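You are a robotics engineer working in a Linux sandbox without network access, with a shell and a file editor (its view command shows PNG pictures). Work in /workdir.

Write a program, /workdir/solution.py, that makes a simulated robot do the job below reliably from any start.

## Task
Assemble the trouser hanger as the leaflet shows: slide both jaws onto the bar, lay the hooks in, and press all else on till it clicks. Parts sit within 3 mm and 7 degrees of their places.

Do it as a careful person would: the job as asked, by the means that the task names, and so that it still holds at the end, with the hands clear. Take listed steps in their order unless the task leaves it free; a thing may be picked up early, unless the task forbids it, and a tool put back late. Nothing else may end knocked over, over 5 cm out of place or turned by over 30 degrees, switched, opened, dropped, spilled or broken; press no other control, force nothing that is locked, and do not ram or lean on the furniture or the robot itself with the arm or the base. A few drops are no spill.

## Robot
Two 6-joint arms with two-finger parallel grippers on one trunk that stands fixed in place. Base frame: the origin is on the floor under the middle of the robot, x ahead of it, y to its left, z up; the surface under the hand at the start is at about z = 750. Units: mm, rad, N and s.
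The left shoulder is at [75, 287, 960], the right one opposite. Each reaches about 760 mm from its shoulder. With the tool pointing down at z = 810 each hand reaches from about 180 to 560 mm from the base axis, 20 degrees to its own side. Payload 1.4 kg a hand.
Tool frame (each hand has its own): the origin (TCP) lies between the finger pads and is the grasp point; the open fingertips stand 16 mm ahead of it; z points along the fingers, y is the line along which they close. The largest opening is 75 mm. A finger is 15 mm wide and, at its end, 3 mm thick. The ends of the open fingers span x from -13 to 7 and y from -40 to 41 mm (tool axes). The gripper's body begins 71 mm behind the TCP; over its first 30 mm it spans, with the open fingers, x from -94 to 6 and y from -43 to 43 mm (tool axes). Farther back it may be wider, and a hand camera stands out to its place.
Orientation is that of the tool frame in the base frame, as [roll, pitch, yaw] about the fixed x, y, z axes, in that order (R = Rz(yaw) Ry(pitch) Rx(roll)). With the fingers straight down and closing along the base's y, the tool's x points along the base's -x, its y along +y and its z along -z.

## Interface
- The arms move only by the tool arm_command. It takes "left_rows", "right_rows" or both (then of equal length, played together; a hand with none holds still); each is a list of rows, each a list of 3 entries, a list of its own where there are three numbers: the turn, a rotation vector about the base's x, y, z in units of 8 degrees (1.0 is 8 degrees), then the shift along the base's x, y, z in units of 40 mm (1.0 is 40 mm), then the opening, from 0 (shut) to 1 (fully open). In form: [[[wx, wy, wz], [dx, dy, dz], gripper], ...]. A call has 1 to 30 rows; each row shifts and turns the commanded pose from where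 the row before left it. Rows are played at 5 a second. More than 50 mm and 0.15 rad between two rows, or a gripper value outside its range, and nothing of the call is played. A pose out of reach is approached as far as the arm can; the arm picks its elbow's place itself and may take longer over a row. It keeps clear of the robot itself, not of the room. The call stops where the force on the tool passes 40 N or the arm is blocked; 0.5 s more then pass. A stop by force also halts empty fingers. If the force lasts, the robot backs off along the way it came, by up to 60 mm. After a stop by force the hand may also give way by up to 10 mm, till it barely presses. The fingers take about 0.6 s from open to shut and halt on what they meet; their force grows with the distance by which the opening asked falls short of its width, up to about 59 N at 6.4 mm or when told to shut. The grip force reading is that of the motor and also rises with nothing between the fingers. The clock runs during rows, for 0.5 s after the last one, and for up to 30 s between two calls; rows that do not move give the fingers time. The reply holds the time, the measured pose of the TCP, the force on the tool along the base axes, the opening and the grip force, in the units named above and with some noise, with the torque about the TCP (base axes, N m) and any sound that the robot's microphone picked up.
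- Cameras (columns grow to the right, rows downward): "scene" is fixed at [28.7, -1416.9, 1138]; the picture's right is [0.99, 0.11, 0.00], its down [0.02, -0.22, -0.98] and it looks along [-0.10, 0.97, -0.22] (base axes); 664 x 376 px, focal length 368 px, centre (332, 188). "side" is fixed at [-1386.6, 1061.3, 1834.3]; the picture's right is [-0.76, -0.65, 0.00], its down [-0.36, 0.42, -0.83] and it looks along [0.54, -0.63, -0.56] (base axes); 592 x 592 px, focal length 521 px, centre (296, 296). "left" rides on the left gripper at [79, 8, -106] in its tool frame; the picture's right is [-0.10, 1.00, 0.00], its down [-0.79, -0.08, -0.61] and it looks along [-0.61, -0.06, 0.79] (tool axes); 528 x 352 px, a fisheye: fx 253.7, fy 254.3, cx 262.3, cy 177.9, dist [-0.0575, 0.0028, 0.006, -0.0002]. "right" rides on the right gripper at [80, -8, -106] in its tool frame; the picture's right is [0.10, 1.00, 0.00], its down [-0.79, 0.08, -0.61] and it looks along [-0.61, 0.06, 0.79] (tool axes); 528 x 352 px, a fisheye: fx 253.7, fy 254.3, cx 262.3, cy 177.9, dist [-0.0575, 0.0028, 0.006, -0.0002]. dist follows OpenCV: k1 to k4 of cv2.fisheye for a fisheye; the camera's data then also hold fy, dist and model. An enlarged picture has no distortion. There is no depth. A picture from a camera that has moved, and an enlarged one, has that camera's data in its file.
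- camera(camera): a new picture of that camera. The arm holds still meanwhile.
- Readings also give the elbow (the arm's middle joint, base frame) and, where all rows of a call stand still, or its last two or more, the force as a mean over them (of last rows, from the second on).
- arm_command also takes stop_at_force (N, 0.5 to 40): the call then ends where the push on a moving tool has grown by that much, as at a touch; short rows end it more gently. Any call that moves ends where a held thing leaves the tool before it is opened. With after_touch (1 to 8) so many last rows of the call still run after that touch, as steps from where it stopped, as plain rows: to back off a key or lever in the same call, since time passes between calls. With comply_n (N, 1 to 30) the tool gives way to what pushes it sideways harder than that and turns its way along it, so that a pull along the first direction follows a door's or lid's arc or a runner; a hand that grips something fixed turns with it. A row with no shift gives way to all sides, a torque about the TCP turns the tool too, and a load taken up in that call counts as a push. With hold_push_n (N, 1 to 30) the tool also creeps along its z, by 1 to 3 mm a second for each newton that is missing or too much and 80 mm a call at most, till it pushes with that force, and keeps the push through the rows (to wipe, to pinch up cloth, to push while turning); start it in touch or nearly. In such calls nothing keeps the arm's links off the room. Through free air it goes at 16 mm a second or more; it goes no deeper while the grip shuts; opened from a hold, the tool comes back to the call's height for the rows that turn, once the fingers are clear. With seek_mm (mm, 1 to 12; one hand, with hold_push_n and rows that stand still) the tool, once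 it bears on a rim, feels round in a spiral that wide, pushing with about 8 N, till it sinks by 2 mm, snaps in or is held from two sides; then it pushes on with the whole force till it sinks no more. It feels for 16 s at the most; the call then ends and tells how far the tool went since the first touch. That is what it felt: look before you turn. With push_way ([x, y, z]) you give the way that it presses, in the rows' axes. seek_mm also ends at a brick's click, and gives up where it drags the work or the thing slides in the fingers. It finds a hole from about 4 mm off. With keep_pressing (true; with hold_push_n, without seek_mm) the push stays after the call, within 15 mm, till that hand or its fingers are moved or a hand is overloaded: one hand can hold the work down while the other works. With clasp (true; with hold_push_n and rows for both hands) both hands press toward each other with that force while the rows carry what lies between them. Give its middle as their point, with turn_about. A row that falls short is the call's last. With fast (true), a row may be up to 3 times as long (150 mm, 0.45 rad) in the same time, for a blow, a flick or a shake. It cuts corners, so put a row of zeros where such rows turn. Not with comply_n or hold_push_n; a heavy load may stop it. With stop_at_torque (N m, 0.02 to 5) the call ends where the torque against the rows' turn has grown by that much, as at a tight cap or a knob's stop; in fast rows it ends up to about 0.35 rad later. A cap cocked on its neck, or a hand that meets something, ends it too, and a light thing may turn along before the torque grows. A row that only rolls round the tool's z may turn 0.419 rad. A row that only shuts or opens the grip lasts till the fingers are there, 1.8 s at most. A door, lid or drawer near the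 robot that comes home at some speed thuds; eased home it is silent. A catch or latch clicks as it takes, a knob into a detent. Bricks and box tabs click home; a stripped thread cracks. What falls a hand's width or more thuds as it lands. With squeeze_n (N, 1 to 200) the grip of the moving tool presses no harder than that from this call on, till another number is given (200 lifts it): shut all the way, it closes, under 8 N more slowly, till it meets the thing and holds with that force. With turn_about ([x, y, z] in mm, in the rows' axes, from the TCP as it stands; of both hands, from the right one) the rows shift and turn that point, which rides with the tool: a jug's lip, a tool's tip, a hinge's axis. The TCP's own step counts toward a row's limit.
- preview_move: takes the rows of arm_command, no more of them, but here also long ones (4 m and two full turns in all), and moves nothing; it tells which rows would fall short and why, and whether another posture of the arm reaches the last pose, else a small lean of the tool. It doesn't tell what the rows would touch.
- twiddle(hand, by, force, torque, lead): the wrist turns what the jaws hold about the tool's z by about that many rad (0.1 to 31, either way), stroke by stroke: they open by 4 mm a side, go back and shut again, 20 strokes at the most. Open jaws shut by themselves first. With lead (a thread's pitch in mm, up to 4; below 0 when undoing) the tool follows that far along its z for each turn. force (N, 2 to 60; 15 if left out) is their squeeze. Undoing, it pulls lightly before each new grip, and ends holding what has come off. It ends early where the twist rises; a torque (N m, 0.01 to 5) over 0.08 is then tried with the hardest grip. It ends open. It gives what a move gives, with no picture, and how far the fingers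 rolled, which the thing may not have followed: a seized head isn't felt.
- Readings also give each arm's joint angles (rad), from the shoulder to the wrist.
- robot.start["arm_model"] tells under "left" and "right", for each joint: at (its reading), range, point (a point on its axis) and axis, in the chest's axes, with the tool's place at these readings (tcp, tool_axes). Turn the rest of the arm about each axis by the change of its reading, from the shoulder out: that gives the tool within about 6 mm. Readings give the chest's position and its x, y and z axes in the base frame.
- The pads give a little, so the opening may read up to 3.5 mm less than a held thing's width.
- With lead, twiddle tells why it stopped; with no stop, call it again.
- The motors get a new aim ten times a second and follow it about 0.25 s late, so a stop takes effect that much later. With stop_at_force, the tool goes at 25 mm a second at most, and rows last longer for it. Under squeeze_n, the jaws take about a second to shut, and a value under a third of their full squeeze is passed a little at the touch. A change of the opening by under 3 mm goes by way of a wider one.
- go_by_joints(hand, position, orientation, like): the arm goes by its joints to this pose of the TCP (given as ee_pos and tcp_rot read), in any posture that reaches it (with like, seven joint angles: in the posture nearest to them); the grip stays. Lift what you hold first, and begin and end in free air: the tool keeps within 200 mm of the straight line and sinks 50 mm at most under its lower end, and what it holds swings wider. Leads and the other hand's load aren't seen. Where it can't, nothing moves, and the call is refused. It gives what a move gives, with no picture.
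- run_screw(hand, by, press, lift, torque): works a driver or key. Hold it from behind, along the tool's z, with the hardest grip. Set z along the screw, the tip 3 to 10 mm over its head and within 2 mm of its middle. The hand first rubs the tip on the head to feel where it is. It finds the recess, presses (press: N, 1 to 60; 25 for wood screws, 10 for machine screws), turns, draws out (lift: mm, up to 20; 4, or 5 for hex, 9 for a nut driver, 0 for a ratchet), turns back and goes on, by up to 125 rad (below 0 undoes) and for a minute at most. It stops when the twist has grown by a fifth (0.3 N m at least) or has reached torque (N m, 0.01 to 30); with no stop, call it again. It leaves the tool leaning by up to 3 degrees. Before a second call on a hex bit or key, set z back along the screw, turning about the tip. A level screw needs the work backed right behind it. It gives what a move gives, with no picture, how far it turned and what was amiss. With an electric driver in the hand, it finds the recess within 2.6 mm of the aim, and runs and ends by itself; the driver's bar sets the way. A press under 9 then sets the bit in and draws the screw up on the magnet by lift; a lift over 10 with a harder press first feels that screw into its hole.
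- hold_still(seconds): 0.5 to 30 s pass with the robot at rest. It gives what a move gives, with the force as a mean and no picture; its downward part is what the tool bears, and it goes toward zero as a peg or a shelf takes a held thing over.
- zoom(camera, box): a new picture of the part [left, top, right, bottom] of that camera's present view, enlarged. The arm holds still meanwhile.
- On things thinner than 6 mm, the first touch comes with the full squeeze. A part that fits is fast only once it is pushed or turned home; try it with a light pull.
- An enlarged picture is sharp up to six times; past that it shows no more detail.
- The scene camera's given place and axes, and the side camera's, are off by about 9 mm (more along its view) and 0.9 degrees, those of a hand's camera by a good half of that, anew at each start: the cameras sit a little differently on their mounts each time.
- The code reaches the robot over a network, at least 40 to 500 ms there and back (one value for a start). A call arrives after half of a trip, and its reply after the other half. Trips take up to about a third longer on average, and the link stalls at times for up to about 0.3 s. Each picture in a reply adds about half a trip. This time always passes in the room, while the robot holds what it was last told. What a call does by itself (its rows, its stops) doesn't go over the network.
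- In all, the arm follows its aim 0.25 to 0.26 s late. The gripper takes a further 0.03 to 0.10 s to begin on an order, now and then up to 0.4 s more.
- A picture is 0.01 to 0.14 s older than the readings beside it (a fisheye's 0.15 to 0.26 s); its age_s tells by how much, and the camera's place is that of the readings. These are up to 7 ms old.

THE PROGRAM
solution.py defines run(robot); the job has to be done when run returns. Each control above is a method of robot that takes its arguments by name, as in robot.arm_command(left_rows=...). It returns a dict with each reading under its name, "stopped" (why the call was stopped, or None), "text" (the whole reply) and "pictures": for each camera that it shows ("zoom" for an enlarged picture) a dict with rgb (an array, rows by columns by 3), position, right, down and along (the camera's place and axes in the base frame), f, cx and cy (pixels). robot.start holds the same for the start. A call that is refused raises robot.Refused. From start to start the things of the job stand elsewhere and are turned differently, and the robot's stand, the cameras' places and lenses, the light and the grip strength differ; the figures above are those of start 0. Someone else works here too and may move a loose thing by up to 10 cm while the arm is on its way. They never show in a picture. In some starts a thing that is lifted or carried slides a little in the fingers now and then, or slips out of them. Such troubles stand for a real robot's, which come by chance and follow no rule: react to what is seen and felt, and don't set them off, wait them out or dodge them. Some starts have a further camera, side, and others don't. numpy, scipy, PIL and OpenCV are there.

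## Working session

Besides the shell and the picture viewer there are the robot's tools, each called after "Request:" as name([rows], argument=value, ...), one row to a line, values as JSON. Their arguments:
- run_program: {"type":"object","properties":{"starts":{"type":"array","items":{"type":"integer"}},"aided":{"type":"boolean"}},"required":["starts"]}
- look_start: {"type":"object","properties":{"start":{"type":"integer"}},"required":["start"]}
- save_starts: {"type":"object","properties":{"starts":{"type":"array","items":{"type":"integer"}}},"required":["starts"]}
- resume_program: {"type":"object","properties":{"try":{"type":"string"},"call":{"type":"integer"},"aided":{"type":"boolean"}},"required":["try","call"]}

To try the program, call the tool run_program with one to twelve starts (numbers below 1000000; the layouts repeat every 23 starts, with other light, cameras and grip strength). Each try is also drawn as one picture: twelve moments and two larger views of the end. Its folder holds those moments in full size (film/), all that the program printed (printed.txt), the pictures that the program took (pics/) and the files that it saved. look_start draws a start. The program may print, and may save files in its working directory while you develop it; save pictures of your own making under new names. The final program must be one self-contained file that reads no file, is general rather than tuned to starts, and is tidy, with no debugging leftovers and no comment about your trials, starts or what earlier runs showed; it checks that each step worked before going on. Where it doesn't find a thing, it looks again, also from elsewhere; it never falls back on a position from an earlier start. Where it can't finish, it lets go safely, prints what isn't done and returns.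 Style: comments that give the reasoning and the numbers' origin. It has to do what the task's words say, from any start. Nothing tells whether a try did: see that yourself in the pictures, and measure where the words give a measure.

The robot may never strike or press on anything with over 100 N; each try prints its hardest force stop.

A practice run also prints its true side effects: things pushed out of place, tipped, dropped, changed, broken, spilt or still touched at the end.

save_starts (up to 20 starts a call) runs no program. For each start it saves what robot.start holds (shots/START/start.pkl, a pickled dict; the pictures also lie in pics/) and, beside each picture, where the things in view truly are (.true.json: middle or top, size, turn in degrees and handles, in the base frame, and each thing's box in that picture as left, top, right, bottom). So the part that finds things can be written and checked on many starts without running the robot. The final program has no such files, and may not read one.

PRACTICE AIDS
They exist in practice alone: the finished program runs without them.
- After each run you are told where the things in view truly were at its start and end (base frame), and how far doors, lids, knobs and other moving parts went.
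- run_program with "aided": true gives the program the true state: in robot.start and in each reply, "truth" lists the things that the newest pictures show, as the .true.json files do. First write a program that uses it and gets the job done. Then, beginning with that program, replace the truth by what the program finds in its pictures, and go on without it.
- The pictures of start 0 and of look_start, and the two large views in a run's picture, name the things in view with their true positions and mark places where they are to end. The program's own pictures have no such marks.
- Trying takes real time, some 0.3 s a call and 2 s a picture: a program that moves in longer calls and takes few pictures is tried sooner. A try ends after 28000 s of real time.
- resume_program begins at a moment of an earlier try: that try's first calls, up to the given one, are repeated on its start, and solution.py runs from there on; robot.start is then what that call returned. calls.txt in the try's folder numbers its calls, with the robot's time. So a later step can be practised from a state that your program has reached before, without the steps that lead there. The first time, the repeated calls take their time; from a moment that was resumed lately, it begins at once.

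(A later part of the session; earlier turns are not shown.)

Request:
run_program(starts=[46,47,48,49,50,51,52,53,54,55,56,57], aided=true)

```text
start 46: the program ran to its end; ended at 1492 s after 1244 calls; force stops 0; side effects: none; picture: runs/025_start46/film.png
truly, at the start (base frame, mm): white hanger frame middle [492.0, -20.0, 759.0], turned 85.0 degrees; large grey hook middle [349.0, 369.0, 755.0], turned 65.0 degrees; small grey hook middle [382.0, -195.0, 756.0], turned 105.0 degrees; blue hanger jaw middle [330.0, 40.0, 761.0], turned -174.0 degrees; blue hanger jaw middle [537.0, -311.0, 761.0], turned 38.0 degrees; white neck cover middle [412.0, 288.0, 757.0], turned -19.0 degrees; red size button middle [635.0, -211.0, 755.0], turned 176.0 degrees; black grip pad middle [462.0, 201.0, 754.0], turned 168.0 degrees; white hanger lever middle [496.0, 295.0, 754.0], turned 161.0 degrees; wide steel spring middle [572.0, 129.0, 760.0], turned -24.0 degrees; grey end stop middle [389.0, 51.0, 757.0], turned 164.0 degrees; black grip pad middle [430.0, -435.0, 754.0], turned 99.0 degrees; white hanger lever middle [419.0, -296.0, 754.0], turned 130.0 degrees; wide steel spring middle [621.0, -113.0, 760.0], turned 156.0 degrees; grey end stop middle [659.0, 16.0, 757.0], turned -68.0 degrees; teal dryer arm middle [375.0, -509.0, 758.0], turned 2.0 degrees
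truly, at the end (base frame, mm): white hanger frame middle [401.0, 67.0, 759.0], turned -91.0 degrees; large grey hook middle [454.0, 66.0, 755.0], turned -91.0 degrees; small grey hook middle [360.0, 67.0, 756.0], turned -90.0 degrees; blue hanger jaw middle [374.0, 185.0, 761.0], turned -89.0 degrees; blue hanger jaw middle [372.0, -50.0, 761.0], turned -91.0 degrees; white neck cover middle [416.0, 67.0, 759.0], turned -90.0 degrees; red size button middle [389.0, 67.0, 767.0], turned 140.0 degrees; black grip pad middle [338.0, 184.0, 757.0], turned -89.0 degrees; white hanger lever middle [374.0, 185.0, 765.0], turned -89.0 degrees; wide steel spring middle [366.0, 184.0, 761.0], turned -89.0 degrees; grey end stop middle [391.0, 222.0, 757.0], turned 86.0 degrees; black grip pad middle [336.0, -50.0, 757.0], turned 90.0 degrees; white hanger lever middle [372.0, -50.0, 765.0], turned -91.0 degrees; wide steel spring middle [364.0, -50.0, 761.0], turned -91.0 degrees; grey end stop middle [387.0, -88.0, 757.0], turned 87.0 degrees; blue packet middle [375.0, 515.0, 758.0], turned -6.0 degrees
the spring is no longer where it was
OPEN: []
real 3180 cpu 79

start 47: the program ran to its end; ended at 1719 s after 1711 calls; force stops 0; side effects: none; picture: runs/025_start47/film.png
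truly, at the start (base frame, mm): white hanger frame middle [507.0, -60.0, 759.0], turned -90.0 degrees; large grey hook middle [615.0, 114.0, 755.0], turned 91.0 degrees; small grey hook middle [375.0, -466.0, 756.0], turned -21.0 degrees; blue hanger jaw middle [418.0, 231.0, 761.0], turned 158.0 degrees; blue hanger jaw middle [367.0, -110.0, 761.0], turned 140.0 degrees; white neck cover middle [727.0, 243.0, 757.0], turned -141.0 degrees; red size button middle [441.0, -98.0, 755.0], turned -138.0 degrees; black grip pad middle [497.0, 283.0, 754.0], turned 135.0 degrees; white hanger lever middle [387.0, 55.0, 754.0], turned 171.0 degrees; wide steel spring middle [544.0, 214.0, 760.0], turned -141.0 degrees; grey end stop middle [393.0, -225.0, 757.0], turned -108.0 degrees; black grip pad middle [686.0, -275.0, 754.0], turned 75.0 degrees; white hanger lever middle [598.0, -414.0, 754.0], turned -157.0 degrees; wide steel spring middle [673.0, -171.0, 760.0], turned -130.0 degrees; grey end stop middle [634.0, -107.0, 757.0], turned 58.0 degrees; blue packet middle [425.0, 465.0, 758.0], turned -6.0 degrees
truly, at the end (base frame, mm): white hanger frame middle [408.0, 68.0, 759.0], turned -89.0 degrees; large grey hook middle [461.0, 69.0, 755.0], turned -89.0 degrees; small grey hook middle [368.0, 67.0, 756.0], turned -89.0 degrees; blue hanger jaw middle [379.0, 181.0, 761.0], turned -89.0 degrees; blue hanger jaw middle [382.0, -46.0, 761.0], turned -89.0 degrees; white neck cover middle [423.0, 68.0, 759.0], turned -89.0 degrees; red size button middle [396.0, 68.0, 767.0], turned -152.0 degrees; black grip pad middle [343.0, 181.0, 757.0], turned 93.0 degrees; white hanger lever middle [379.0, 182.0, 765.0], turned -90.0 degrees; wide steel spring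 middle [371.0, 181.0, 761.0], turned -90.0 degrees; grey end stop middle [398.0, -87.0, 757.0], turned -87.0 degrees; black grip pad middle [346.0, -46.0, 757.0], turned 90.0 degrees; white hanger lever middle [382.0, -45.0, 765.0], turned -89.0 degrees; wide steel spring middle [719.0, -213.0, 760.0], turned -132.0 degrees; grey end stop middle [394.0, 223.0, 757.0], turned 89.0 degrees; blue packet middle [425.0, 465.0, 758.0], turned -6.0 degrees
truly, parts that move: brown mailer right front ear turns from 90 (shut) to 0 (open) degrees: -0 at the start, -0 to -0 on the way, -0 at the end; brown mailer right inner wall turns from 90 (shut) to 0 (open) degrees: 0 at the start, 0 to 0 on the way, 0 at the end
the spring is no longer where it was
a spring is not to be found
a spring is not to be found
a spring is not to be found
a spring is not to be found
a spring is not to be found
a spring is not to be found
a spring is not to be found
a spring is not to be found
a spring is not to be found
OPEN: ['spring on the right']
real 3744 cpu 108

start 48: the program ran to its end; ended at 1944 s after 1266 calls; force stops 0; side effects: none; picture: runs/025_start48/film.png
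truly, at the start (base frame, mm): white hanger frame middle [407.0, -60.0, 759.0], turned -90.0 degrees; large grey hook middle [559.0, 40.0, 755.0], turned 69.0 degrees; small grey hook middle [275.0, -199.0, 756.0], turned -6.0 degrees; blue hanger jaw middle [436.0, 174.0, 761.0], turned 47.0 degrees; blue hanger jaw middle [433.0, -432.0, 761.0], turned 116.0 degrees; white neck cover middle [292.0, 101.0, 757.0], turned 62.0 degrees; red size button middle [495.0, -180.0, 755.0], turned -161.0 degrees; black grip pad middle [288.0, 251.0, 754.0], turned 130.0 degrees; white hanger lever middle [343.0, 345.0, 754.0], turned 105.0 degrees; wide steel spring middle [563.0, 205.0, 760.0], turned -123.0 degrees; grey end stop middle [342.0, -71.0, 757.0], turned -106.0 degrees; black grip pad middle [341.0, -23.0, 754.0], turned 96.0 degrees; white hanger lever middle [549.0, -89.0, 754.0], turned -178.0 degrees; wide steel spring middle [477.0, -342.0, 760.0], turned -27.0 degrees; grey end stop middle [233.0, 77.0, 757.0], turned 131.0 degrees
truly, at the end (base frame, mm): white hanger frame middle [405.0, -60.0, 759.0], turned -91.0 degrees; large grey hook middle [457.0, -60.0, 755.0], turned -91.0 degrees; small grey hook middle [365.0, -59.0, 756.0], turned -91.0 degrees; blue hanger jaw middle [378.0, 59.0, 761.0], turned -91.0 degrees; blue hanger jaw middle [375.0, -178.0, 761.0], turned -91.0 degrees; white neck cover middle [420.0, -60.0, 759.0], turned 89.0 degrees; red size button middle [393.0, -60.0, 767.0], turned 55.0 degrees; white hanger lever middle [343.0, 345.0, 754.0], turned 105.0 degrees; wide steel spring middle [563.0, 205.0, 760.0], turned -123.0 degrees; grey end stop middle [316.0, -122.0, 757.0], turned 152.0 degrees; black grip pad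 middle [339.0, -177.0, 757.0], turned 89.0 degrees; white hanger lever middle [549.0, -89.0, 754.0], turned -178.0 degrees; wide steel spring middle [477.0, -342.0, 760.0], turned -27.0 degrees; teal dryer arm middle [325.0, -559.0, 758.0], turned 2.0 degrees; teal dryer arm middle [325.0, -623.0, 758.0], turned 180.0 degrees; brown mailer right inner wall middle [360.0, 581.0, 751.0], turned to 0.0 degrees (shut 90.0, open 0.0)
truly, parts that move: brown mailer right inner wall turns from 90 (shut) to 0 (open) degrees: 0 at the start, 0 to 0 on the way, 0 at the end; brown mailer right back ear turns from 90 (shut) to 0 (open) degrees: 0 at the start, 0 to 0 on the way, 0 at the end; brown mailer right front ear turns from 90 (shut) to 0 (open) degrees: -0 at the start, -0 to -0 on the way, -0 at the end
the jaw has slipped
the end stop on the left is not ready to be pressed
the end stop is no longer where it was
a end stop is not to be found
a end stop is not to be found
a end stop is not to be found
a end stop is not to be found
a end stop is not to be found
a end stop is not to be found
a end stop is not to be found
a end stop is not to be found
OPEN: ['end stop on the left', 'end stop on the right', 'lever on the left', 'lever on the right', 'spring on the left', 'spring on the right']
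real 3571 cpu 104

start 49: the program ran to its end; ended at 1756 s after 1219 calls; force stops 0; side effects: none; picture: runs/025_start49/film.png
truly, at the start (base frame, mm): white hanger frame middle [461.0, -73.0, 759.0], turned -96.0 degrees; large grey hook middle [597.0, -232.0, 755.0], turned -175.0 degrees; small grey hook middle [331.0, -376.0, 756.0], turned -161.0 degrees; blue hanger jaw middle [313.0, 29.0, 761.0], turned -45.0 degrees; blue hanger jaw middle [515.0, -482.0, 761.0], turned 82.0 degrees; white neck cover middle [510.0, 192.0, 757.0], turned 130.0 degrees; red size button middle [576.0, -357.0, 755.0], turned 93.0 degrees; black grip pad middle [343.0, 197.0, 754.0], turned 79.0 degrees; white hanger lever middle [337.0, 352.0, 754.0], turned -48.0 degrees; wide steel spring middle [623.0, 17.0, 760.0], turned -178.0 degrees; grey end stop middle [630.0, 239.0, 757.0], turned 7.0 degrees; black grip pad middle [573.0, 21.0, 754.0], turned -10.0 degrees; white hanger lever middle [343.0, -155.0, 754.0], turned 104.0 degrees; wide steel spring middle [560.0, -45.0, 760.0], turned 8.0 degrees; grey end stop middle [595.0, -122.0, 757.0], turned -127.0 degrees; teal dryer arm middle [375.0, -559.0, 758.0], turned 2.0 degrees
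truly, at the end (base frame, mm): white hanger frame middle [395.0, 62.0, 759.0], turned -89.0 degrees; large grey hook middle [448.0, 62.0, 755.0], turned -90.0 degrees; small grey hook middle [355.0, 61.0, 756.0], turned -90.0 degrees; blue hanger jaw middle [365.0, 178.0, 761.0], turned -90.0 degrees; blue hanger jaw middle [369.0, -55.0, 761.0], turned -89.0 degrees; white neck cover middle [410.0, 62.0, 759.0], turned 91.0 degrees; red size button middle [383.0, 62.0, 767.0], turned 1.0 degrees; black grip pad middle [329.0, 178.0, 757.0], turned 91.0 degrees; white hanger lever middle [337.0, 352.0, 754.0], turned -48.0 degrees; wide steel spring middle [623.0, 17.0, 760.0], turned -178.0 degrees; black grip pad middle [333.0, -56.0, 757.0], turned -90.0 degrees; white hanger lever middle [323.0, -230.0, 754.0], turned -1.0 degrees; wide steel spring middle [560.0, -45.0, 760.0], turned 8.0 degrees; grey end stop middle [595.0, -122.0, 757.0], turned -127.0 degrees; blue packet middle [375.0, 465.0, 758.0], turned -6.0 degrees; teal dryer arm middle [375.0, -559.0, 758.0], turned 2.0 degrees
truly, parts that move: brown mailer right inner wall turns from 90 (shut) to 0 (open) degrees: 0 at the start, 0 to 0 on the way, 0 at the end; brown mailer right wall top turns from 90 (shut) to 0 (open) degrees: 0 at the start, 0 to 0 on the way, 0 at the end; brown mailer right front ear turns from 90 (shut) to 0 (open) degrees: -0 at the start, -0 to -0 on the way, -0 at the end; brown mailer right outer wall turns from 90 (shut) to 0 (open) degrees: 0 at the start, 0 to 0 on the way, 0 at the end; brown mailer right back ear turns from 90 (shut) to 0 (open) degrees: 0 at the start, 0 to 0 on the way, 0 at the end
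a end stop is not to be found
a end stop is not to be found
a end stop is not to be found
a end stop is not to be found
a end stop is not to be found
a end stop is not to be found
a end stop is not to be found
a end stop is not to be found
a end stop is not to be found
a end stop is not to be found
OPEN: ['end stop on the left', 'end stop on the right', 'lever on the left', 'lever on the right', 'spring on the left', 'spring on the right']
real 3425 cpu 85

start 50: the program ran to its end; ended at 1441 s after 1122 calls; force stops 0; side effects: none; picture: runs/025_start50/film.png
truly, at the start (base frame, mm): white hanger frame middle [446.0, -69.0, 759.0], turned 86.0 degrees; large grey hook middle [647.0, 171.0, 755.0], turned 86.0 degrees; small grey hook middle [543.0, 8.0, 756.0], turned -157.0 degrees; blue hanger jaw middle [464.0, 185.0, 761.0], turned -138.0 degrees; blue hanger jaw middle [573.0, -275.0, 761.0], turned -76.0 degrees; white neck cover middle [707.0, -37.0, 757.0], turned -169.0 degrees; red size button middle [680.0, -141.0, 755.0], turned -32.0 degrees; black grip pad middle [569.0, 301.0, 754.0], turned -12.0 degrees; white hanger lever middle [429.0, 430.0, 754.0], turned -54.0 degrees; wide steel spring middle [515.0, 363.0, 760.0], turned 16.0 degrees; grey end stop middle [324.0, -76.0, 757.0], turned 170.0 degrees; black grip pad middle [549.0, -411.0, 754.0], turned -151.0 degrees; white hanger lever middle [401.0, -363.0, 754.0], turned -153.0 degrees; wide steel spring middle [514.0, -357.0, 760.0], turned 112.0 degrees; grey end stop middle [541.0, -116.0, 757.0], turned -59.0 degrees; blue packet middle [425.0, 515.0, 758.0], turned -6.0 degrees
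truly, at the end (base frame, mm): white hanger frame middle [401.0, -68.0, 759.0], turned -91.0 degrees; large grey hook middle [455.0, -68.0, 755.0], turned -90.0 degrees; small grey hook middle [361.0, -67.0, 756.0], turned -91.0 degrees; blue hanger jaw middle [374.0, 51.0, 761.0], turned -91.0 degrees; blue hanger jaw middle [372.0, -187.0, 761.0], turned -90.0 degrees; white neck cover middle [417.0, -68.0, 759.0], turned -90.0 degrees; red size button middle [389.0, -68.0, 767.0], turned -75.0 degrees; white hanger lever middle [374.0, 51.0, 765.0], turned -91.0 degrees; wide steel spring middle [366.0, 51.0, 761.0], turned 89.0 degrees; grey end stop middle [391.0, 87.0, 757.0], turned 90.0 degrees; black grip pad middle [336.0, -187.0, 757.0], turned -90.0 degrees; white hanger lever middle [372.0, -187.0, 765.0], turned -90.0 degrees; wide steel spring middle [364.0, -187.0, 761.0], turned 90.0 degrees; grey end stop middle [388.0, -223.0, 757.0], turned -90.0 degrees; teal dryer arm middle [425.0, -509.0, 758.0], turned 2.0 degrees; blue packet middle [425.0, 515.0, 758.0], turned -6.0 degrees
truly, parts that move: brown mailer right front ear turns from 90 (shut) to 0 (open) degrees: -0 at the start, -0 to -0 on the way, -0 at the end; brown mailer right inner wall turns from 90 (shut) to 0 (open) degrees: 0 at the start, 0 to 0 on the way, 0 at the end; brown mailer right wall top turns from 90 (shut) to 0 (open) degrees: 0 at the start, 0 to 0 on the way, 0 at the end
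the end stop on the left is not ready to be pressed
OPEN: []
real 2917 cpu 70

start 51: the program ran to its end; ended at 1928 s after 1304 calls; force stops 0; side effects: none; picture: runs/025_start51/film.png
truly, at the start (base frame, mm): white hanger frame middle [507.0, -66.0, 759.0], turned -88.0 degrees; large grey hook middle [706.0, -46.0, 755.0], turned -156.0 degrees; small grey hook middle [586.0, -58.0, 756.0], turned -4.0 degrees; blue hanger jaw middle [543.0, 238.0, 761.0], turned 67.0 degrees; blue hanger jaw middle [420.0, -68.0, 761.0], turned 11.0 degrees; white neck cover middle [650.0, 151.0, 757.0], turned -92.0 degrees; red size button middle [363.0, -228.0, 755.0], turned -7.0 degrees; black grip pad middle [400.0, 398.0, 754.0], turned 148.0 degrees; white hanger lever middle [370.0, 322.0, 754.0], turned 118.0 degrees; wide steel spring middle [384.0, 37.0, 760.0], turned -48.0 degrees; grey end stop middle [324.0, -15.0, 757.0], turned 27.0 degrees; black grip pad middle [660.0, -287.0, 754.0], turned 34.0 degrees; white hanger lever middle [445.0, -354.0, 754.0], turned 117.0 degrees; wide steel spring middle [611.0, -260.0, 760.0], turned -135.0 degrees; grey end stop middle [601.0, -446.0, 757.0], turned -129.0 degrees; blue packet middle [425.0, 465.0, 758.0], turned -6.0 degrees
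truly, at the end (base frame, mm): white hanger frame middle [393.0, 70.0, 759.0], turned -87.0 degrees; large grey hook middle [446.0, 73.0, 755.0], turned -87.0 degrees; small grey hook middle [353.0, 68.0, 756.0], turned -88.0 degrees; blue hanger jaw middle [358.0, 187.0, 761.0], turned -87.0 degrees; blue hanger jaw middle [371.0, -50.0, 761.0], turned -89.0 degrees; white neck cover middle [408.0, 71.0, 759.0], turned -86.0 degrees; red size button middle [381.0, 69.0, 767.0], turned 0.0 degrees; white hanger lever middle [358.0, 186.0, 765.0], turned -86.0 degrees; wide steel spring middle [350.0, 186.0, 761.0], turned -86.0 degrees; grey end stop middle [373.0, 224.0, 757.0], turned -86.0 degrees; black grip pad middle [335.0, -50.0, 757.0], turned 91.0 degrees; white hanger lever middle [371.0, -50.0, 765.0], turned -89.0 degrees; wide steel spring middle [363.0, -50.0, 761.0], turned -89.0 degrees; grey end stop middle [389.0, -86.0, 757.0], turned 92.0 degrees; blue packet middle [425.0, 465.0, 758.0], turned -6.0 degrees; teal dryer arm middle [425.0, -559.0, 758.0], turned 2.0 degrees
truly, parts that move: brown mailer right front ear turns from 90 (shut) to 0 (open) degrees: -0 at the start, -0 to -0 on the way, -0 at the end; brown mailer right inner wall turns from 90 (shut) to 0 (open) degrees: 0 at the start, 0 to 0 on the way, 0 at the end
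the fingers did not get round the pad
the fingers did not get round the end stop
the fingers did not get round the end stop
OPEN: []
real 3593 cpu 76

start 52: the program ran to its end; ended at 1905 s after 1313 calls; force stops 0; side effects: none; picture: runs/025_start52/film.png
truly, at the start (base frame, mm): white hanger frame middle [468.0, -112.0, 759.0], turned 93.0 degrees; large grey hook middle [567.0, 133.0, 755.0], turned -73.0 degrees; small grey hook middle [317.0, -43.0, 756.0], turned 175.0 degrees; blue hanger jaw middle [354.0, 427.0, 761.0], turned -174.0 degrees; blue hanger jaw middle [363.0, -406.0, 761.0], turned 112.0 degrees; white neck cover middle [388.0, 26.0, 757.0], turned 137.0 degrees; red size button middle [615.0, -274.0, 755.0], turned 110.0 degrees; black grip pad middle [335.0, 44.0, 754.0], turned 82.0 degrees; white hanger lever middle [542.0, 254.0, 754.0], turned 157.0 degrees; wide steel spring middle [616.0, 356.0, 760.0], turned -15.0 degrees; grey end stop middle [400.0, -154.0, 757.0], turned -42.0 degrees; black grip pad middle [575.0, -76.0, 754.0], turned -70.0 degrees; white hanger lever middle [576.0, -195.0, 754.0], turned 64.0 degrees; wide steel spring middle [396.0, -73.0, 760.0], turned -149.0 degrees; grey end stop middle [433.0, -333.0, 757.0], turned -138.0 degrees; teal dryer arm middle [375.0, -509.0, 758.0], turned 2.0 degrees
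truly, at the end (base frame, mm): white hanger frame middle [377.0, -70.0, 759.0], turned -100.0 degrees; large grey hook middle [429.0, -79.0, 755.0], turned -100.0 degrees; small grey hook middle [337.0, -63.0, 756.0], turned -99.0 degrees; blue hanger jaw middle [370.0, 51.0, 761.0], turned -99.0 degrees; blue hanger jaw middle [329.0, -181.0, 761.0], turned -102.0 degrees; white neck cover middle [392.0, -72.0, 759.0], turned 80.0 degrees; red size button middle [365.0, -68.0, 767.0], turned -62.0 degrees; white hanger lever middle [370.0, 51.0, 765.0], turned -99.0 degrees; wide steel spring middle [362.0, 52.0, 761.0], turned -99.0 degrees; grey end stop middle [392.0, 85.0, 757.0], turned 80.0 degrees; black grip pad middle [293.0, -173.0, 757.0], turned -100.0 degrees; white hanger lever middle [329.0, -181.0, 765.0], turned -102.0 degrees; wide steel spring middle [321.0, -179.0, 761.0], turned 78.0 degrees; grey end stop middle [338.0, -220.0, 757.0], turned -100.0 degrees; teal dryer arm middle [375.0, -509.0, 758.0], turned 2.0 degrees; blue packet middle [375.0, 515.0, 758.0], turned -6.0 degrees
truly, parts that move: brown mailer right inner wall turns from 90 (shut) to 0 (open) degrees: 0 at the start, 0 to 0 on the way, 0 at the end
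the fingers did not get round the lever
OPEN: []
real 3610 cpu 80

start 53: the program ran to its end; ended at 1600 s after 1189 calls; force stops 0; side effects: none; picture: runs/025_start53/film.png
truly, at the start (base frame, mm): white hanger frame middle [449.0, -50.0, 759.0], turned -93.0 degrees; large grey hook middle [593.0, 80.0, 755.0], turned 69.0 degrees; small grey hook middle [653.0, -166.0, 756.0], turned 4.0 degrees; blue hanger jaw middle [564.0, -49.0, 761.0], turned 129.0 degrees; blue hanger jaw middle [414.0, -326.0, 761.0], turned 1.0 degrees; white neck cover middle [367.0, 170.0, 757.0], turned -96.0 degrees; red size button middle [319.0, -164.0, 755.0], turned -97.0 degrees; white hanger lever middle [565.0, 229.0, 754.0], turned 15.0 degrees; wide steel spring middle [400.0, 258.0, 760.0], turned 78.0 degrees; grey end stop middle [598.0, 313.0, 757.0], turned -134.0 degrees; black grip pad middle [578.0, -153.0, 754.0], turned -77.0 degrees; white hanger lever middle [528.0, -445.0, 754.0], turned -69.0 degrees; wide steel spring middle [549.0, -262.0, 760.0], turned -19.0 degrees; grey end stop middle [303.0, -45.0, 757.0], turned 140.0 degrees; blue packet middle [375.0, 465.0, 758.0], turned -6.0 degrees; brown mailer right inner wall middle [410.0, 581.0, 751.0], turned to 0.0 degrees (shut 90.0, open 0.0)
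truly, at the end (base frame, mm): white hanger frame middle [394.0, -68.0, 759.0], turned -87.0 degrees; large grey hook middle [447.0, -66.0, 755.0], turned -88.0 degrees; small grey hook middle [354.0, -70.0, 756.0], turned -87.0 degrees; blue hanger jaw middle [359.0, 49.0, 761.0], turned -88.0 degrees; blue hanger jaw middle [372.0, -188.0, 761.0], turned -87.0 degrees; white neck cover middle [409.0, -67.0, 759.0], turned -87.0 degrees; red size button middle [382.0, -69.0, 767.0], turned -21.0 degrees; white hanger lever middle [359.0, 49.0, 765.0], turned -88.0 degrees; wide steel spring middle [351.0, 49.0, 761.0], turned 92.0 degrees; grey end stop middle [374.0, 86.0, 757.0], turned 92.0 degrees; black grip pad middle [336.0, -190.0, 757.0], turned -88.0 degrees; white hanger lever middle [372.0, -188.0, 765.0], turned -87.0 degrees; wide steel spring middle [364.0, -188.0, 761.0], turned 93.0 degrees; grey end stop middle [390.0, -223.0, 757.0], turned -85.0 degrees; blue packet middle [375.0, 465.0, 758.0], turned -6.0 degrees; teal dryer arm middle [375.0, -559.0, 758.0], turned 2.0 degrees
truly, parts that move: brown mailer right inner wall turns from 90 (shut) to 0 (open) degrees: 0 at the start, 0 to 0 on the way, 0 at the end; brown mailer right front ear turns from 90 (shut) to 0 (open) degrees: -0 at the start, -0 to -0 on the way, -0 at the end
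OPEN: []
real 3322 cpu 72

start 54: the program ran to its end; ended at 2035 s after 1532 calls; force stops 0; side effects: none; picture: runs/025_start54/film.png
truly, at the start (base frame, mm): white hanger frame middle [457.0, -60.0, 759.0], turned -90.0 degrees; large grey hook middle [612.0, 39.0, 755.0], turned 87.0 degrees; small grey hook middle [629.0, -69.0, 756.0], turned 90.0 degrees; blue hanger jaw middle [484.0, 223.0, 761.0], turned -158.0 degrees; blue hanger jaw middle [340.0, -277.0, 761.0], turned 148.0 degrees; white neck cover middle [376.0, 293.0, 757.0], turned 35.0 degrees; red size button middle [536.0, -96.0, 755.0], turned -100.0 degrees; black grip pad middle [312.0, -59.0, 754.0], turned 136.0 degrees; white hanger lever middle [363.0, 53.0, 754.0], turned -161.0 degrees; wide steel spring middle [594.0, 186.0, 760.0], turned 80.0 degrees; grey end stop middle [496.0, 138.0, 757.0], turned 164.0 degrees; black grip pad middle [563.0, -56.0, 754.0], turned 164.0 degrees; white hanger lever middle [551.0, -245.0, 754.0], turned 3.0 degrees; wide steel spring middle [633.0, -266.0, 760.0], turned 159.0 degrees; grey end stop middle [547.0, -150.0, 757.0], turned 69.0 degrees; teal dryer arm middle [375.0, -559.0, 758.0], turned 2.0 degrees
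truly, at the end (base frame, mm): white hanger frame middle [391.0, 71.0, 759.0], turned -89.0 degrees; large grey hook middle [444.0, 72.0, 755.0], turned -90.0 degrees; small grey hook middle [350.0, 71.0, 756.0], turned -90.0 degrees; blue hanger jaw middle [359.0, 185.0, 761.0], turned -89.0 degrees; blue hanger jaw middle [366.0, -43.0, 761.0], turned -89.0 degrees; white neck cover middle [406.0, 72.0, 759.0], turned 91.0 degrees; white hanger lever middle [359.0, 185.0, 765.0], turned -88.0 degrees; wide steel spring middle [677.0, 150.0, 756.0], turned 83.0 degrees; grey end stop middle [375.0, 226.0, 757.0], turned 93.0 degrees; white hanger lever middle [366.0, -43.0, 765.0], turned -89.0 degrees; wide steel spring middle [633.0, -266.0, 760.0], turned 159.0 degrees; grey end stop middle [383.0, -84.0, 757.0], turned 91.0 degrees; blue packet middle [375.0, 465.0, 758.0], turned -6.0 degrees; teal dryer arm middle [375.0, -559.0, 758.0], turned 2.0 degrees; teal dryer arm middle [375.0, -623.0, 758.0], turned 180.0 degrees; brown mailer right front ear middle [313.0, 655.0, 751.0], turned to -0.0 degrees (shut 90.0, open 0.0)
truly, parts that move: brown mailer right front ear turns from 90 (shut) to 0 (open) degrees: -0 at the start, -0 to -0 on the way, -0 at the end; brown mailer right inner wall turns from 90 (shut) to 0 (open) degrees: 0 at the start, 0 to 0 on the way, 0 at the end; brown mailer right wall top turns from 90 (shut) to 0 (open) degrees: 0 at the start, 0 to 0 on the way, 0 at the end; brown mailer right outer wall turns from 90 (shut) to 0 (open) degrees: 0 at the start, 0 to 0 on the way, 0 at the end
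a spring is not to be found
a spring is not to be found
a spring is not to be found
a spring is not to be found
a spring is not to be found
a spring is not to be found
a spring is not to be found
a spring is not to be found
a spring is not to be found
a spring is not to be found
a spring is not to be found
OPEN: ['spring on the left', 'spring on the right']
real 3988 cpu 116

start 55: the program ran to its end; ended at 1279 s after 1037 calls; force stops 0; side effects: none; picture: runs/025_start55/film.png
truly, at the start (base frame, mm): white hanger frame middle [358.0, -45.0, 759.0], turned -103.0 degrees; large grey hook middle [537.0, 132.0, 755.0], turned -50.0 degrees; small grey hook middle [616.0, -88.0, 756.0], turned 147.0 degrees; blue hanger jaw middle [389.0, 228.0, 761.0], turned 79.0 degrees; blue hanger jaw middle [518.0, -284.0, 761.0], turned 30.0 degrees; white neck cover middle [237.0, 159.0, 757.0], turned 151.0 degrees; red size button middle [550.0, -410.0, 755.0], turned 44.0 degrees; black grip pad middle [601.0, 285.0, 754.0], turned 151.0 degrees; white hanger lever middle [334.0, 346.0, 754.0], turned 67.0 degrees; wide steel spring middle [531.0, 278.0, 760.0], turned 168.0 degrees; grey end stop middle [462.0, 295.0, 757.0], turned 37.0 degrees; black grip pad middle [413.0, -298.0, 754.0], turned 91.0 degrees; white hanger lever middle [312.0, -357.0, 754.0], turned 170.0 degrees; wide steel spring middle [457.0, -83.0, 760.0], turned -13.0 degrees; grey end stop middle [533.0, -28.0, 757.0], turned 60.0 degrees; teal dryer arm middle [325.0, -559.0, 758.0], turned 2.0 degrees
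truly, at the end (base frame, mm): white hanger frame middle [358.0, -47.0, 759.0], turned -102.0 degrees; large grey hook middle [410.0, -59.0, 755.0], turned -103.0 degrees; small grey hook middle [319.0, -38.0, 756.0], turned -103.0 degrees; blue hanger jaw middle [356.0, 75.0, 761.0], turned -102.0 degrees; blue hanger jaw middle [305.0, -156.0, 761.0], turned -102.0 degrees; white neck cover middle [373.0, -50.0, 759.0], turned -102.0 degrees; red size button middle [346.0, -45.0, 767.0], turned 121.0 degrees; black grip pad middle [321.0, 83.0, 757.0], turned -103.0 degrees; white hanger lever middle [356.0, 75.0, 765.0], turned -102.0 degrees; wide steel spring middle [348.0, 77.0, 761.0], turned -102.0 degrees; grey end stop middle [379.0, 107.0, 757.0], turned -104.0 degrees; black grip pad middle [270.0, -149.0, 757.0], turned 77.0 degrees; white hanger lever middle [305.0, -156.0, 765.0], turned -102.0 degrees; wide steel spring middle [297.0, -155.0, 761.0], turned -102.0 degrees; grey end stop middle [313.0, -196.0, 757.0], turned 77.0 degrees; blue packet middle [325.0, 465.0, 758.0], turned -6.0 degrees
truly, parts that move: brown mailer right inner wall turns from 90 (shut) to 0 (open) degrees: 0 at the start, 0 to 0 on the way, 0 at the end; brown mailer right front ear turns from 90 (shut) to 0 (open) degrees: -0 at the start, -0 to -0 on the way, -0 at the end
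the large hook has slipped
OPEN: []
real 2579 cpu 71

start 56: the program ran to its end; ended at 1524 s after 1346 calls; force stops 0; side effects: none; picture: runs/025_start56/film.png
truly, at the start (base frame, mm): white hanger frame middle [454.0, 22.0, 759.0], turned -169.0 degrees; large grey hook middle [609.0, 383.0, 755.0], turned 72.0 degrees; small grey hook middle [585.0, -100.0, 756.0], turned -11.0 degrees; blue hanger jaw middle [441.0, 257.0, 761.0], turned 177.0 degrees; blue hanger jaw middle [524.0, -223.0, 761.0], turned 25.0 degrees; white neck cover middle [667.0, 209.0, 757.0], turned 14.0 degrees; red size button middle [341.0, -106.0, 755.0], turned -31.0 degrees; black grip pad middle [525.0, 224.0, 754.0], turned -89.0 degrees; white hanger lever middle [459.0, 410.0, 754.0], turned -134.0 degrees; wide steel spring middle [634.0, 134.0, 760.0], turned -122.0 degrees; grey end stop middle [434.0, 111.0, 757.0], turned 84.0 degrees; black grip pad middle [429.0, -86.0, 754.0], turned 89.0 degrees; white hanger lever middle [391.0, -299.0, 754.0], turned -175.0 degrees; wide steel spring middle [470.0, -356.0, 760.0], turned 135.0 degrees; grey end stop middle [303.0, -176.0, 757.0], turned -102.0 degrees; blue packet middle [375.0, 515.0, 758.0], turned -6.0 degrees
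truly, at the end (base frame, mm): white hanger frame middle [367.0, 38.0, 759.0], turned 92.0 degrees; large grey hook middle [314.0, 37.0, 755.0], turned 91.0 degrees; small grey hook middle [407.0, 39.0, 756.0], turned 90.0 degrees; blue hanger jaw middle [392.0, 158.0, 761.0], turned 92.0 degrees; blue hanger jaw middle [398.0, -80.0, 761.0], turned 90.0 degrees; white neck cover middle [352.0, 38.0, 759.0], turned 92.0 degrees; red size button middle [379.0, 38.0, 767.0], turned -39.0 degrees; white hanger lever middle [392.0, 158.0, 765.0], turned 93.0 degrees; wide steel spring middle [400.0, 158.0, 761.0], turned -88.0 degrees; grey end stop middle [375.0, 193.0, 757.0], turned 92.0 degrees; black grip pad middle [434.0, -80.0, 757.0], turned 89.0 degrees; white hanger lever middle [398.0, -80.0, 765.0], turned 89.0 degrees; wide steel spring middle [406.0, -80.0, 761.0], turned 89.0 degrees; grey end stop middle [383.0, -117.0, 757.0], turned -86.0 degrees; teal dryer arm middle [375.0, -509.0, 758.0], turned 2.0 degrees; blue packet middle [375.0, 515.0, 758.0], turned -6.0 degrees
truly, parts that move: brown mailer right inner wall turns from 90 (shut) to 0 (open) degrees: 0 at the start, 0 to 0 on the way, 0 at the end; brown mailer right front ear turns from 90 (shut) to 0 (open) degrees: -0 at the start, -0 to -0 on the way, -0 at the end; brown mailer right wall top turns from 90 (shut) to 0 (open) degrees: 0 at the start, 0 to 0 on the way, 0 at the end
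the neck cover does not go in
the end stop on the right is not ready to be pressed
the end stop on the right is not ready to be pressed
OPEN: []
real 3284 cpu 78

start 57: the program ran to its end; ended at 1305 s after 1133 calls; force stops 0; side effects: none; picture: runs/025_start57/film.png
truly, at the start (base frame, mm): white hanger frame middle [489.0, 33.0, 759.0], turned -82.0 degrees; large grey hook middle [625.0, 10.0, 755.0], turned 50.0 degrees; small grey hook middle [357.0, -107.0, 756.0], turned 67.0 degrees; blue hanger jaw middle [477.0, 318.0, 761.0], turned 20.0 degrees; blue hanger jaw middle [617.0, -235.0, 761.0], turned -173.0 degrees; white neck cover middle [401.0, 361.0, 757.0], turned -27.0 degrees; red size button middle [511.0, -303.0, 755.0], turned -8.0 degrees; black grip pad middle [404.0, -35.0, 754.0], turned -78.0 degrees; white hanger lever middle [603.0, 165.0, 754.0], turned 10.0 degrees; wide steel spring middle [314.0, 207.0, 760.0], turned 64.0 degrees; grey end stop middle [339.0, -2.0, 757.0], turned -110.0 degrees; black grip pad middle [502.0, -213.0, 754.0], turned -105.0 degrees; white hanger lever middle [449.0, -205.0, 754.0], turned 1.0 degrees; grey end stop middle [302.0, 114.0, 757.0], turned 128.0 degrees; teal dryer arm middle [375.0, -459.0, 758.0], turned 2.0 degrees; teal dryer arm middle [375.0, -523.0, 758.0], turned 180.0 degrees
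truly, at the end (base frame, mm): white hanger frame middle [397.0, 78.0, 759.0], turned -77.0 degrees; large grey hook middle [449.0, 90.0, 755.0], turned -77.0 degrees; small grey hook middle [358.0, 70.0, 756.0], turned -78.0 degrees; blue hanger jaw middle [344.0, 188.0, 761.0], turned -77.0 degrees; blue hanger jaw middle [395.0, -42.0, 761.0], turned -77.0 degrees; white neck cover middle [412.0, 82.0, 759.0], turned -77.0 degrees; red size button middle [386.0, 76.0, 767.0], turned -132.0 degrees; white hanger lever middle [344.0, 188.0, 765.0], turned -77.0 degrees; wide steel spring middle [336.0, 186.0, 761.0], turned 102.0 degrees; grey end stop middle [419.0, -76.0, 757.0], turned -77.0 degrees; black grip pad middle [360.0, -50.0, 757.0], turned -78.0 degrees; white hanger lever middle [395.0, -42.0, 765.0], turned -77.0 degrees; wide steel spring middle [387.0, -44.0, 761.0], turned -77.0 degrees; grey end stop middle [352.0, 227.0, 757.0], turned 100.0 degrees; teal dryer arm middle [375.0, -459.0, 758.0], turned 2.0 degrees; teal dryer arm middle [375.0, -523.0, 758.0], turned 180.0 degrees
truly, parts that move: brown mailer right inner wall turns from 90 (shut) to 0 (open) degrees: 0 at the start, 0 to 0 on the way, 0 at the end
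the neck cover has been moved
OPEN: []
real 2738 cpu 72
```

```bash
cd /workdir; cat dev/ev.py | head -40; OMP_NUM_THREADS=1 python3 dev/ev.py 025_start46 025_start47 025_start48 025_start54 | cut -c1-170
```

```text
# unexpected moves of things, from the truth of aided runs
import sys,pickle,re,numpy as np
K={'white hanger frame':'frame','large grey hook':'large hook','small grey hook':'small hook','blue hanger jaw':'jaw','white neck cover':'neck cover','red size button':'button','black grip pad':'pad','white hanger lever':'lever','wide steel spring':'spring','grey end stop':'end stop'}
only=[a for a in sys.argv[1:] if 'start' not in a and '-' not in a]; R=[tuple(map(int,a.split('-'))) for a in sys.argv[1:] if '-' in a]
for run in [a for a in sys.argv[1:] if 'start' in a]:
    D=pickle.load(open(f'/workdir/runs/{run}/data.pkl','rb')); print('==',run)
    ops=[(int(m[1]),m[2]) for m in re.finditer(r'\[(\d+) .*?>> (?:pick|draw_in) ([a-z ]+) <',open(f'/workdir/runs/{run}/log.txt').read())]
    T=[]
    for n,name,who,k,r in [(0,'camera',0,0,D['start'])]+D['calls']:
        if name not in('zoom','camera'): continue
        seen=[t for t in r.get('truth') or [] if t['name'] in K]; used=[]; out=[]
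        seen.sort(key=lambda t:min([np.linalg.norm(x['c']-t['centre']) for x in T if x['k']==K[t['name']]]+[1e9]))
        for t in seen:
            kk=K[t['name']]; c=np.array(t['centre']); C=[x for x in T if x['k']==kk]; cand=[x for x in C if not any(x is u for u in used)]
            x=min(cand,key=lambda x:np.linalg.norm(x['c']-c),default=None)
            if x is None or (len(C)<(2 if kk in('jaw','pad','lever','spring','end stop') else 1) and np.linalg.norm(x['c']-c)>5):
                x=dict(k=kk,c=c,yaw=t['yaw'],n=n,tilt=t['tilt']); T.append(x)
            used.append(x); dy=(t['yaw']-x['yaw']+180)%360-180; op=([o for m,o in ops if m<n] or [''])[-1]
            lim=(0.5,0.5) if only else (5,5)
            if np.linalg.norm(x['c']-c)>lim[0] or abs(dy)>lim[1] or abs(t['tilt']-x['tilt'])>lim[1]:
                if (kk in only and any(a<=n<=b for a,b in R)) if only else ((op!=kk and op!='frame' and not(kk=='frame' and np.linalg.norm(x['c']-c)<12)) or abs(t['tilt']-x['tilt'])>8): out.append((kk,f"{x['n']}-{n} {kk} {x['c'].astype(int)}+{(c-x['c']).astype(int)} yaw{dy:+.0f} tilt{t['tilt']:.0f} ({op})",c))
                x.update(c=c,yaw=t['yaw'],tilt=t['tilt'])
            x['n']=n
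        fr=next(x for x in T if x['k']=='frame') if any(x['k']=='frame' for x in T) else None
        for kk,s,c in out:
            if only or kk=='frame' or fr is None: print(' ',s); continue
            a=np.radians(fr['yaw']); d=(c-fr['c'])[:2]; u=d@[np.cos(a),np.sin(a)]; v=d@[-np.sin(a),np.cos(a)]+12
            rid={'large hook':(0,65),'small hook':(0,-28),'button':(0,0),'neck cover':(0,28),'jaw':(120,-16),'pad':(120,-52),'lever':(120,-16),'spring':(120,-24),'end stop':(155,0)}[kk]
            if not(abs(abs(u)-rid[0])<25 and abs(v-rid[1])<12 and c[2]<772): print(' ',s)
== 025_start46
== 025_start47
== 025_start48
  526-534 jaw [ 396 -346  761]+[-1  1 22] yaw+0 tilt13 (jaw)
  538-545 jaw [ 395 -345  783]+[  1   1 -22] yaw+0 tilt0 (jaw)
== 025_start54
  269-274 spring [594 186 760]+[ 83 -36  -4] yaw+3 tilt90 (large hook)
```

```bash
cd /workdir && dev/lg 025_start54 205 300; echo; dev/lg 025_start47 | grep -B6 -A3 "no longer"; echo;  dev/lg 025_start46 | grep -B4 -A5 "no longer"; echo; dev/lg 025_start48 | grep -B9 -A14 "not ready"; echo; grep "part \|missing" runs/025_start49/log.txt | grep "stop\|missing"
```

```text
[208 p126] >> put <right lean 35 cost 4.8 at [461. -101.] 30>
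[219 p128] >> pick small hook <right lean 0 cost 0.5 at [464. -101.] 31>
[226 p132] fit locate small hook 0.98/364 [0.23 1.49 -2.68] [0.1 0.2 -0.2]
[228 p133] fit locate small hook 0.98/363 [0.06 2.39 -2.91] [0.1 0.3 0. ]
[237 p134] fit refit small hook 0.83/337 [-0.09 1.68 -0.49] [-0.9 2.1 -0.5]
[237 p134] >> insert small hook <right lean 0 cost 0.8 at [381. 66.] -90>
[242 p136] fit sight_hanger frame 0.87/218 [-0.34 1.69 -2.18] [-0.1 -0.6 -0.1]
[244 p137] fit sight_hanger frame 0.98/263 [0.28 1.16 -3.99] [0.4 -0.5 0.2]
[248 p138] fit sight_hanger frame 0.92/259 [0.15 0.04 -3.41] [-0.1 -0.6 -0.2]
[252 p139] fit sight_hanger frame 0.40/257 [-1.11 -0.44 -0.6 ] [-0. -0.2 -1.2]
[252 p139] fit sight_hanger frame 0.98/262 [0.25 3.96 -4.04] [0.4 -0.5 0.1]
[252 p139] aligned [-0.45 0.56 17.93]
[254 p139] entered [1.67 0.63 13.2 ]
[255 p140] fit sight_hanger frame 0.32/311 [0.84 1.49 -0.01] [-0.1 -0.1 -0.4]
[255 p140] fit sight_hanger frame 1.00/258 [0.36 3.66 -4. ] [0.4 -0.6 0. ]
[259 p141] fit sight_hanger frame 0.40/300 [-1.35 0.33 -0.3 ] [-0.1 -0.2 -1.3]
[259 p141] fit sight_hanger frame 0.98/277 [0.09 3.57 -4.13] [0.4 -0.6 -0. ]
[261 p142] fit sight_hanger frame 0.40/323 [-0.05 -0.71 -1.01] [-0.2 0.1 0.6]
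[261 p142] fit sight_hanger frame 0.98/274 [-0.06 3.14 -3.92] [0.5 -0.6 0. ]
[261 p142] aligned [-0.49 0.96 11.55]
[263 p142] entered [1.12 -0.19 6.57]
[264 p143] fit sight_hanger frame 0.32/362 [0.43 0.02 -0.1 ] [-0. -0. -0.4]
[264 p143] fit sight_hanger frame 0.96/340 [0.23 3.32 -3.81] [0.3 -0.9 -0.4]
[266 p143] pressed 4 [0.81 -0.1 -1.42]
[269 p144] fit sight_hanger frame 0.97/642 [0.04 3.36 -4.14] [0.3 -0.8 0. ]
[269 p144] sits small hook 0.97 [-0.12 0.28 -0.23] [0.18 0.39 0.07]
[269 p144] >> pick large hook <left lean 35 cost 4.8 at [679. 25.] 86>
[277 p147] fit locate large hook 0.98/476 [-0.21 -1.57 -0.78] [0.1 -0.1 0.1]
[293 p148] >> put <left lean 35 cost 3.9 at [508. 293.] 30>

[1077 p371] aligned [0.24 0.82 3.88]
[1082 p371] REPLY {'heard': 'snap'} 
[1082 p371] entered [0.31 -0.31 0.66]
[1085 p372] sits spring on the left 0.8 [0.38 -0.11 0.56] [-0.36 0.14 -0.22]
[1085 p372] >> draw_in spring <right lean 40 cost 7.2 at [664. -169.] -129> <right hold(0, 0, 10, 81, 15) lean 40 cost 5.7 at [605
[1091 p374] fit locate spring 0.12/136 [0.37 -0.37 1.41] [0.1 -0. -0.3]
[1091 p374] SETBACK the spring is no longer where it was
[1091 p374] >> look_for spring
[1166 p418] SETBACK a spring is not to be found
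[1166 p418] >> look_for spring

[1129 p371] entered [0.1 -0.43 1.23]
[1132 p372] sits spring on the left 0.72 [-0. -0.12 0.44] [-0.39 -0.19 -0.27]
[1132 p372] >> pick spring <right lean 40 cost 6.1 at [614. -109.] -24>
[1140 p375] fit locate spring 0.47/226 [-0.61 2.08 1.29] [-0.2 -0.1 -1.6]
[1140 p375] SETBACK the spring is no longer where it was
[1142 p375] >> look_for spring
[1146 p377] >> pick spring <right lean 35 cost 6.7 at [613. -108.] 156>
[1150 p379] fit locate spring 0.99/221 [-0.13 0.57 0.03] [0.2 0.2 -2.1]
[1152 p380] fit locate spring 0.99/221 [1.72 0.21 0.23] [0.2 0.5 -0. ]
[1157 p381] fit refit spring 0.96/134 [-0.42 -0.57 0.27] [-1.3 0.6 2.3]

[737 p286] pushed 15 [1.88 -4.82 1.28]
[738 p286] pushed 22 [4.29 -10.34 -6.34]
[739 p286] >> press_on end stop on the left
[742 p287] fit sight_hanger frame 0.77/1375 [-1.91 1.56 -0.87] [-0.1 -0.4 -1. ]
[742 p287] fit sight_hanger jaw 0.66/115 [0.18 -0.03 -0. ] [0. -0. -0.1]
[742 p287] fit sight_hanger jaw 0.67/115 [0.11 -0.02 0. ] [0. -0. -0.]
[742 p287] jaw [-117.06 0.1 -0.15] -0.08 0.78
[743 p288] fit sits end stop 0.17/116 [-0.14 0.05 0.05] [-0. -0.1 -0. ]
[743 p288] sits end stop on the left 0.17 [-0.14 0.05 0.05] [-0.04 -0.11 -0.04]
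[743 p288] SETBACK the end stop on the left is not ready to be pressed
[743 p288] >> reexamine end stop on the left
[746 p289] fit sight_hanger frame 0.67/863 [-0.4 -0.3 -1.1] [-0.2 -0.3 0.1]
[746 p289] fit sits end stop 0.16/164 [0.39 1.32 0.54] [-1. 0.1 0.1]
[746 p289] sits end stop on the left 0.16 [0.39 1.32 0.54] [-0.98 0.13 0.1 ]
[746 p289] fit reexamine end stop 0.37/170 [-0.95 0.02 0.63] [0.4 -0.3 3.5]
[746 p289] fit reexamine end stop 0.48/169 [-0.33 1.4 -2.03] [-0.8 0.5 -2.1]
[746 p289] >> look_for end stop
[807 p320] >> pick end stop <left lean 0 cost 0.3 at [406. 108.] 90>
[814 p323] fit locate end stop 0.56/146 [0.75 0.13 1.85] [-0. 0.2 -3.3]
[816 p324] fit locate end stop 0.55/146 [0.23 -0.26 1.59] [-0. 0.6 -0.2]
[816 p324] SETBACK the end stop is no longer where it was
[818 p324] >> look_for end stop
[892 p360] SETBACK a end stop is not to be found
[892 p360] >> look_for end stop

[136 p104 140s]    part end stop [ 592.45 -111.99  757.15] 54
[136 p104 140s]    part end stop [620.81 249.31 757.15] 8
[136 p104 140s] missing []
```

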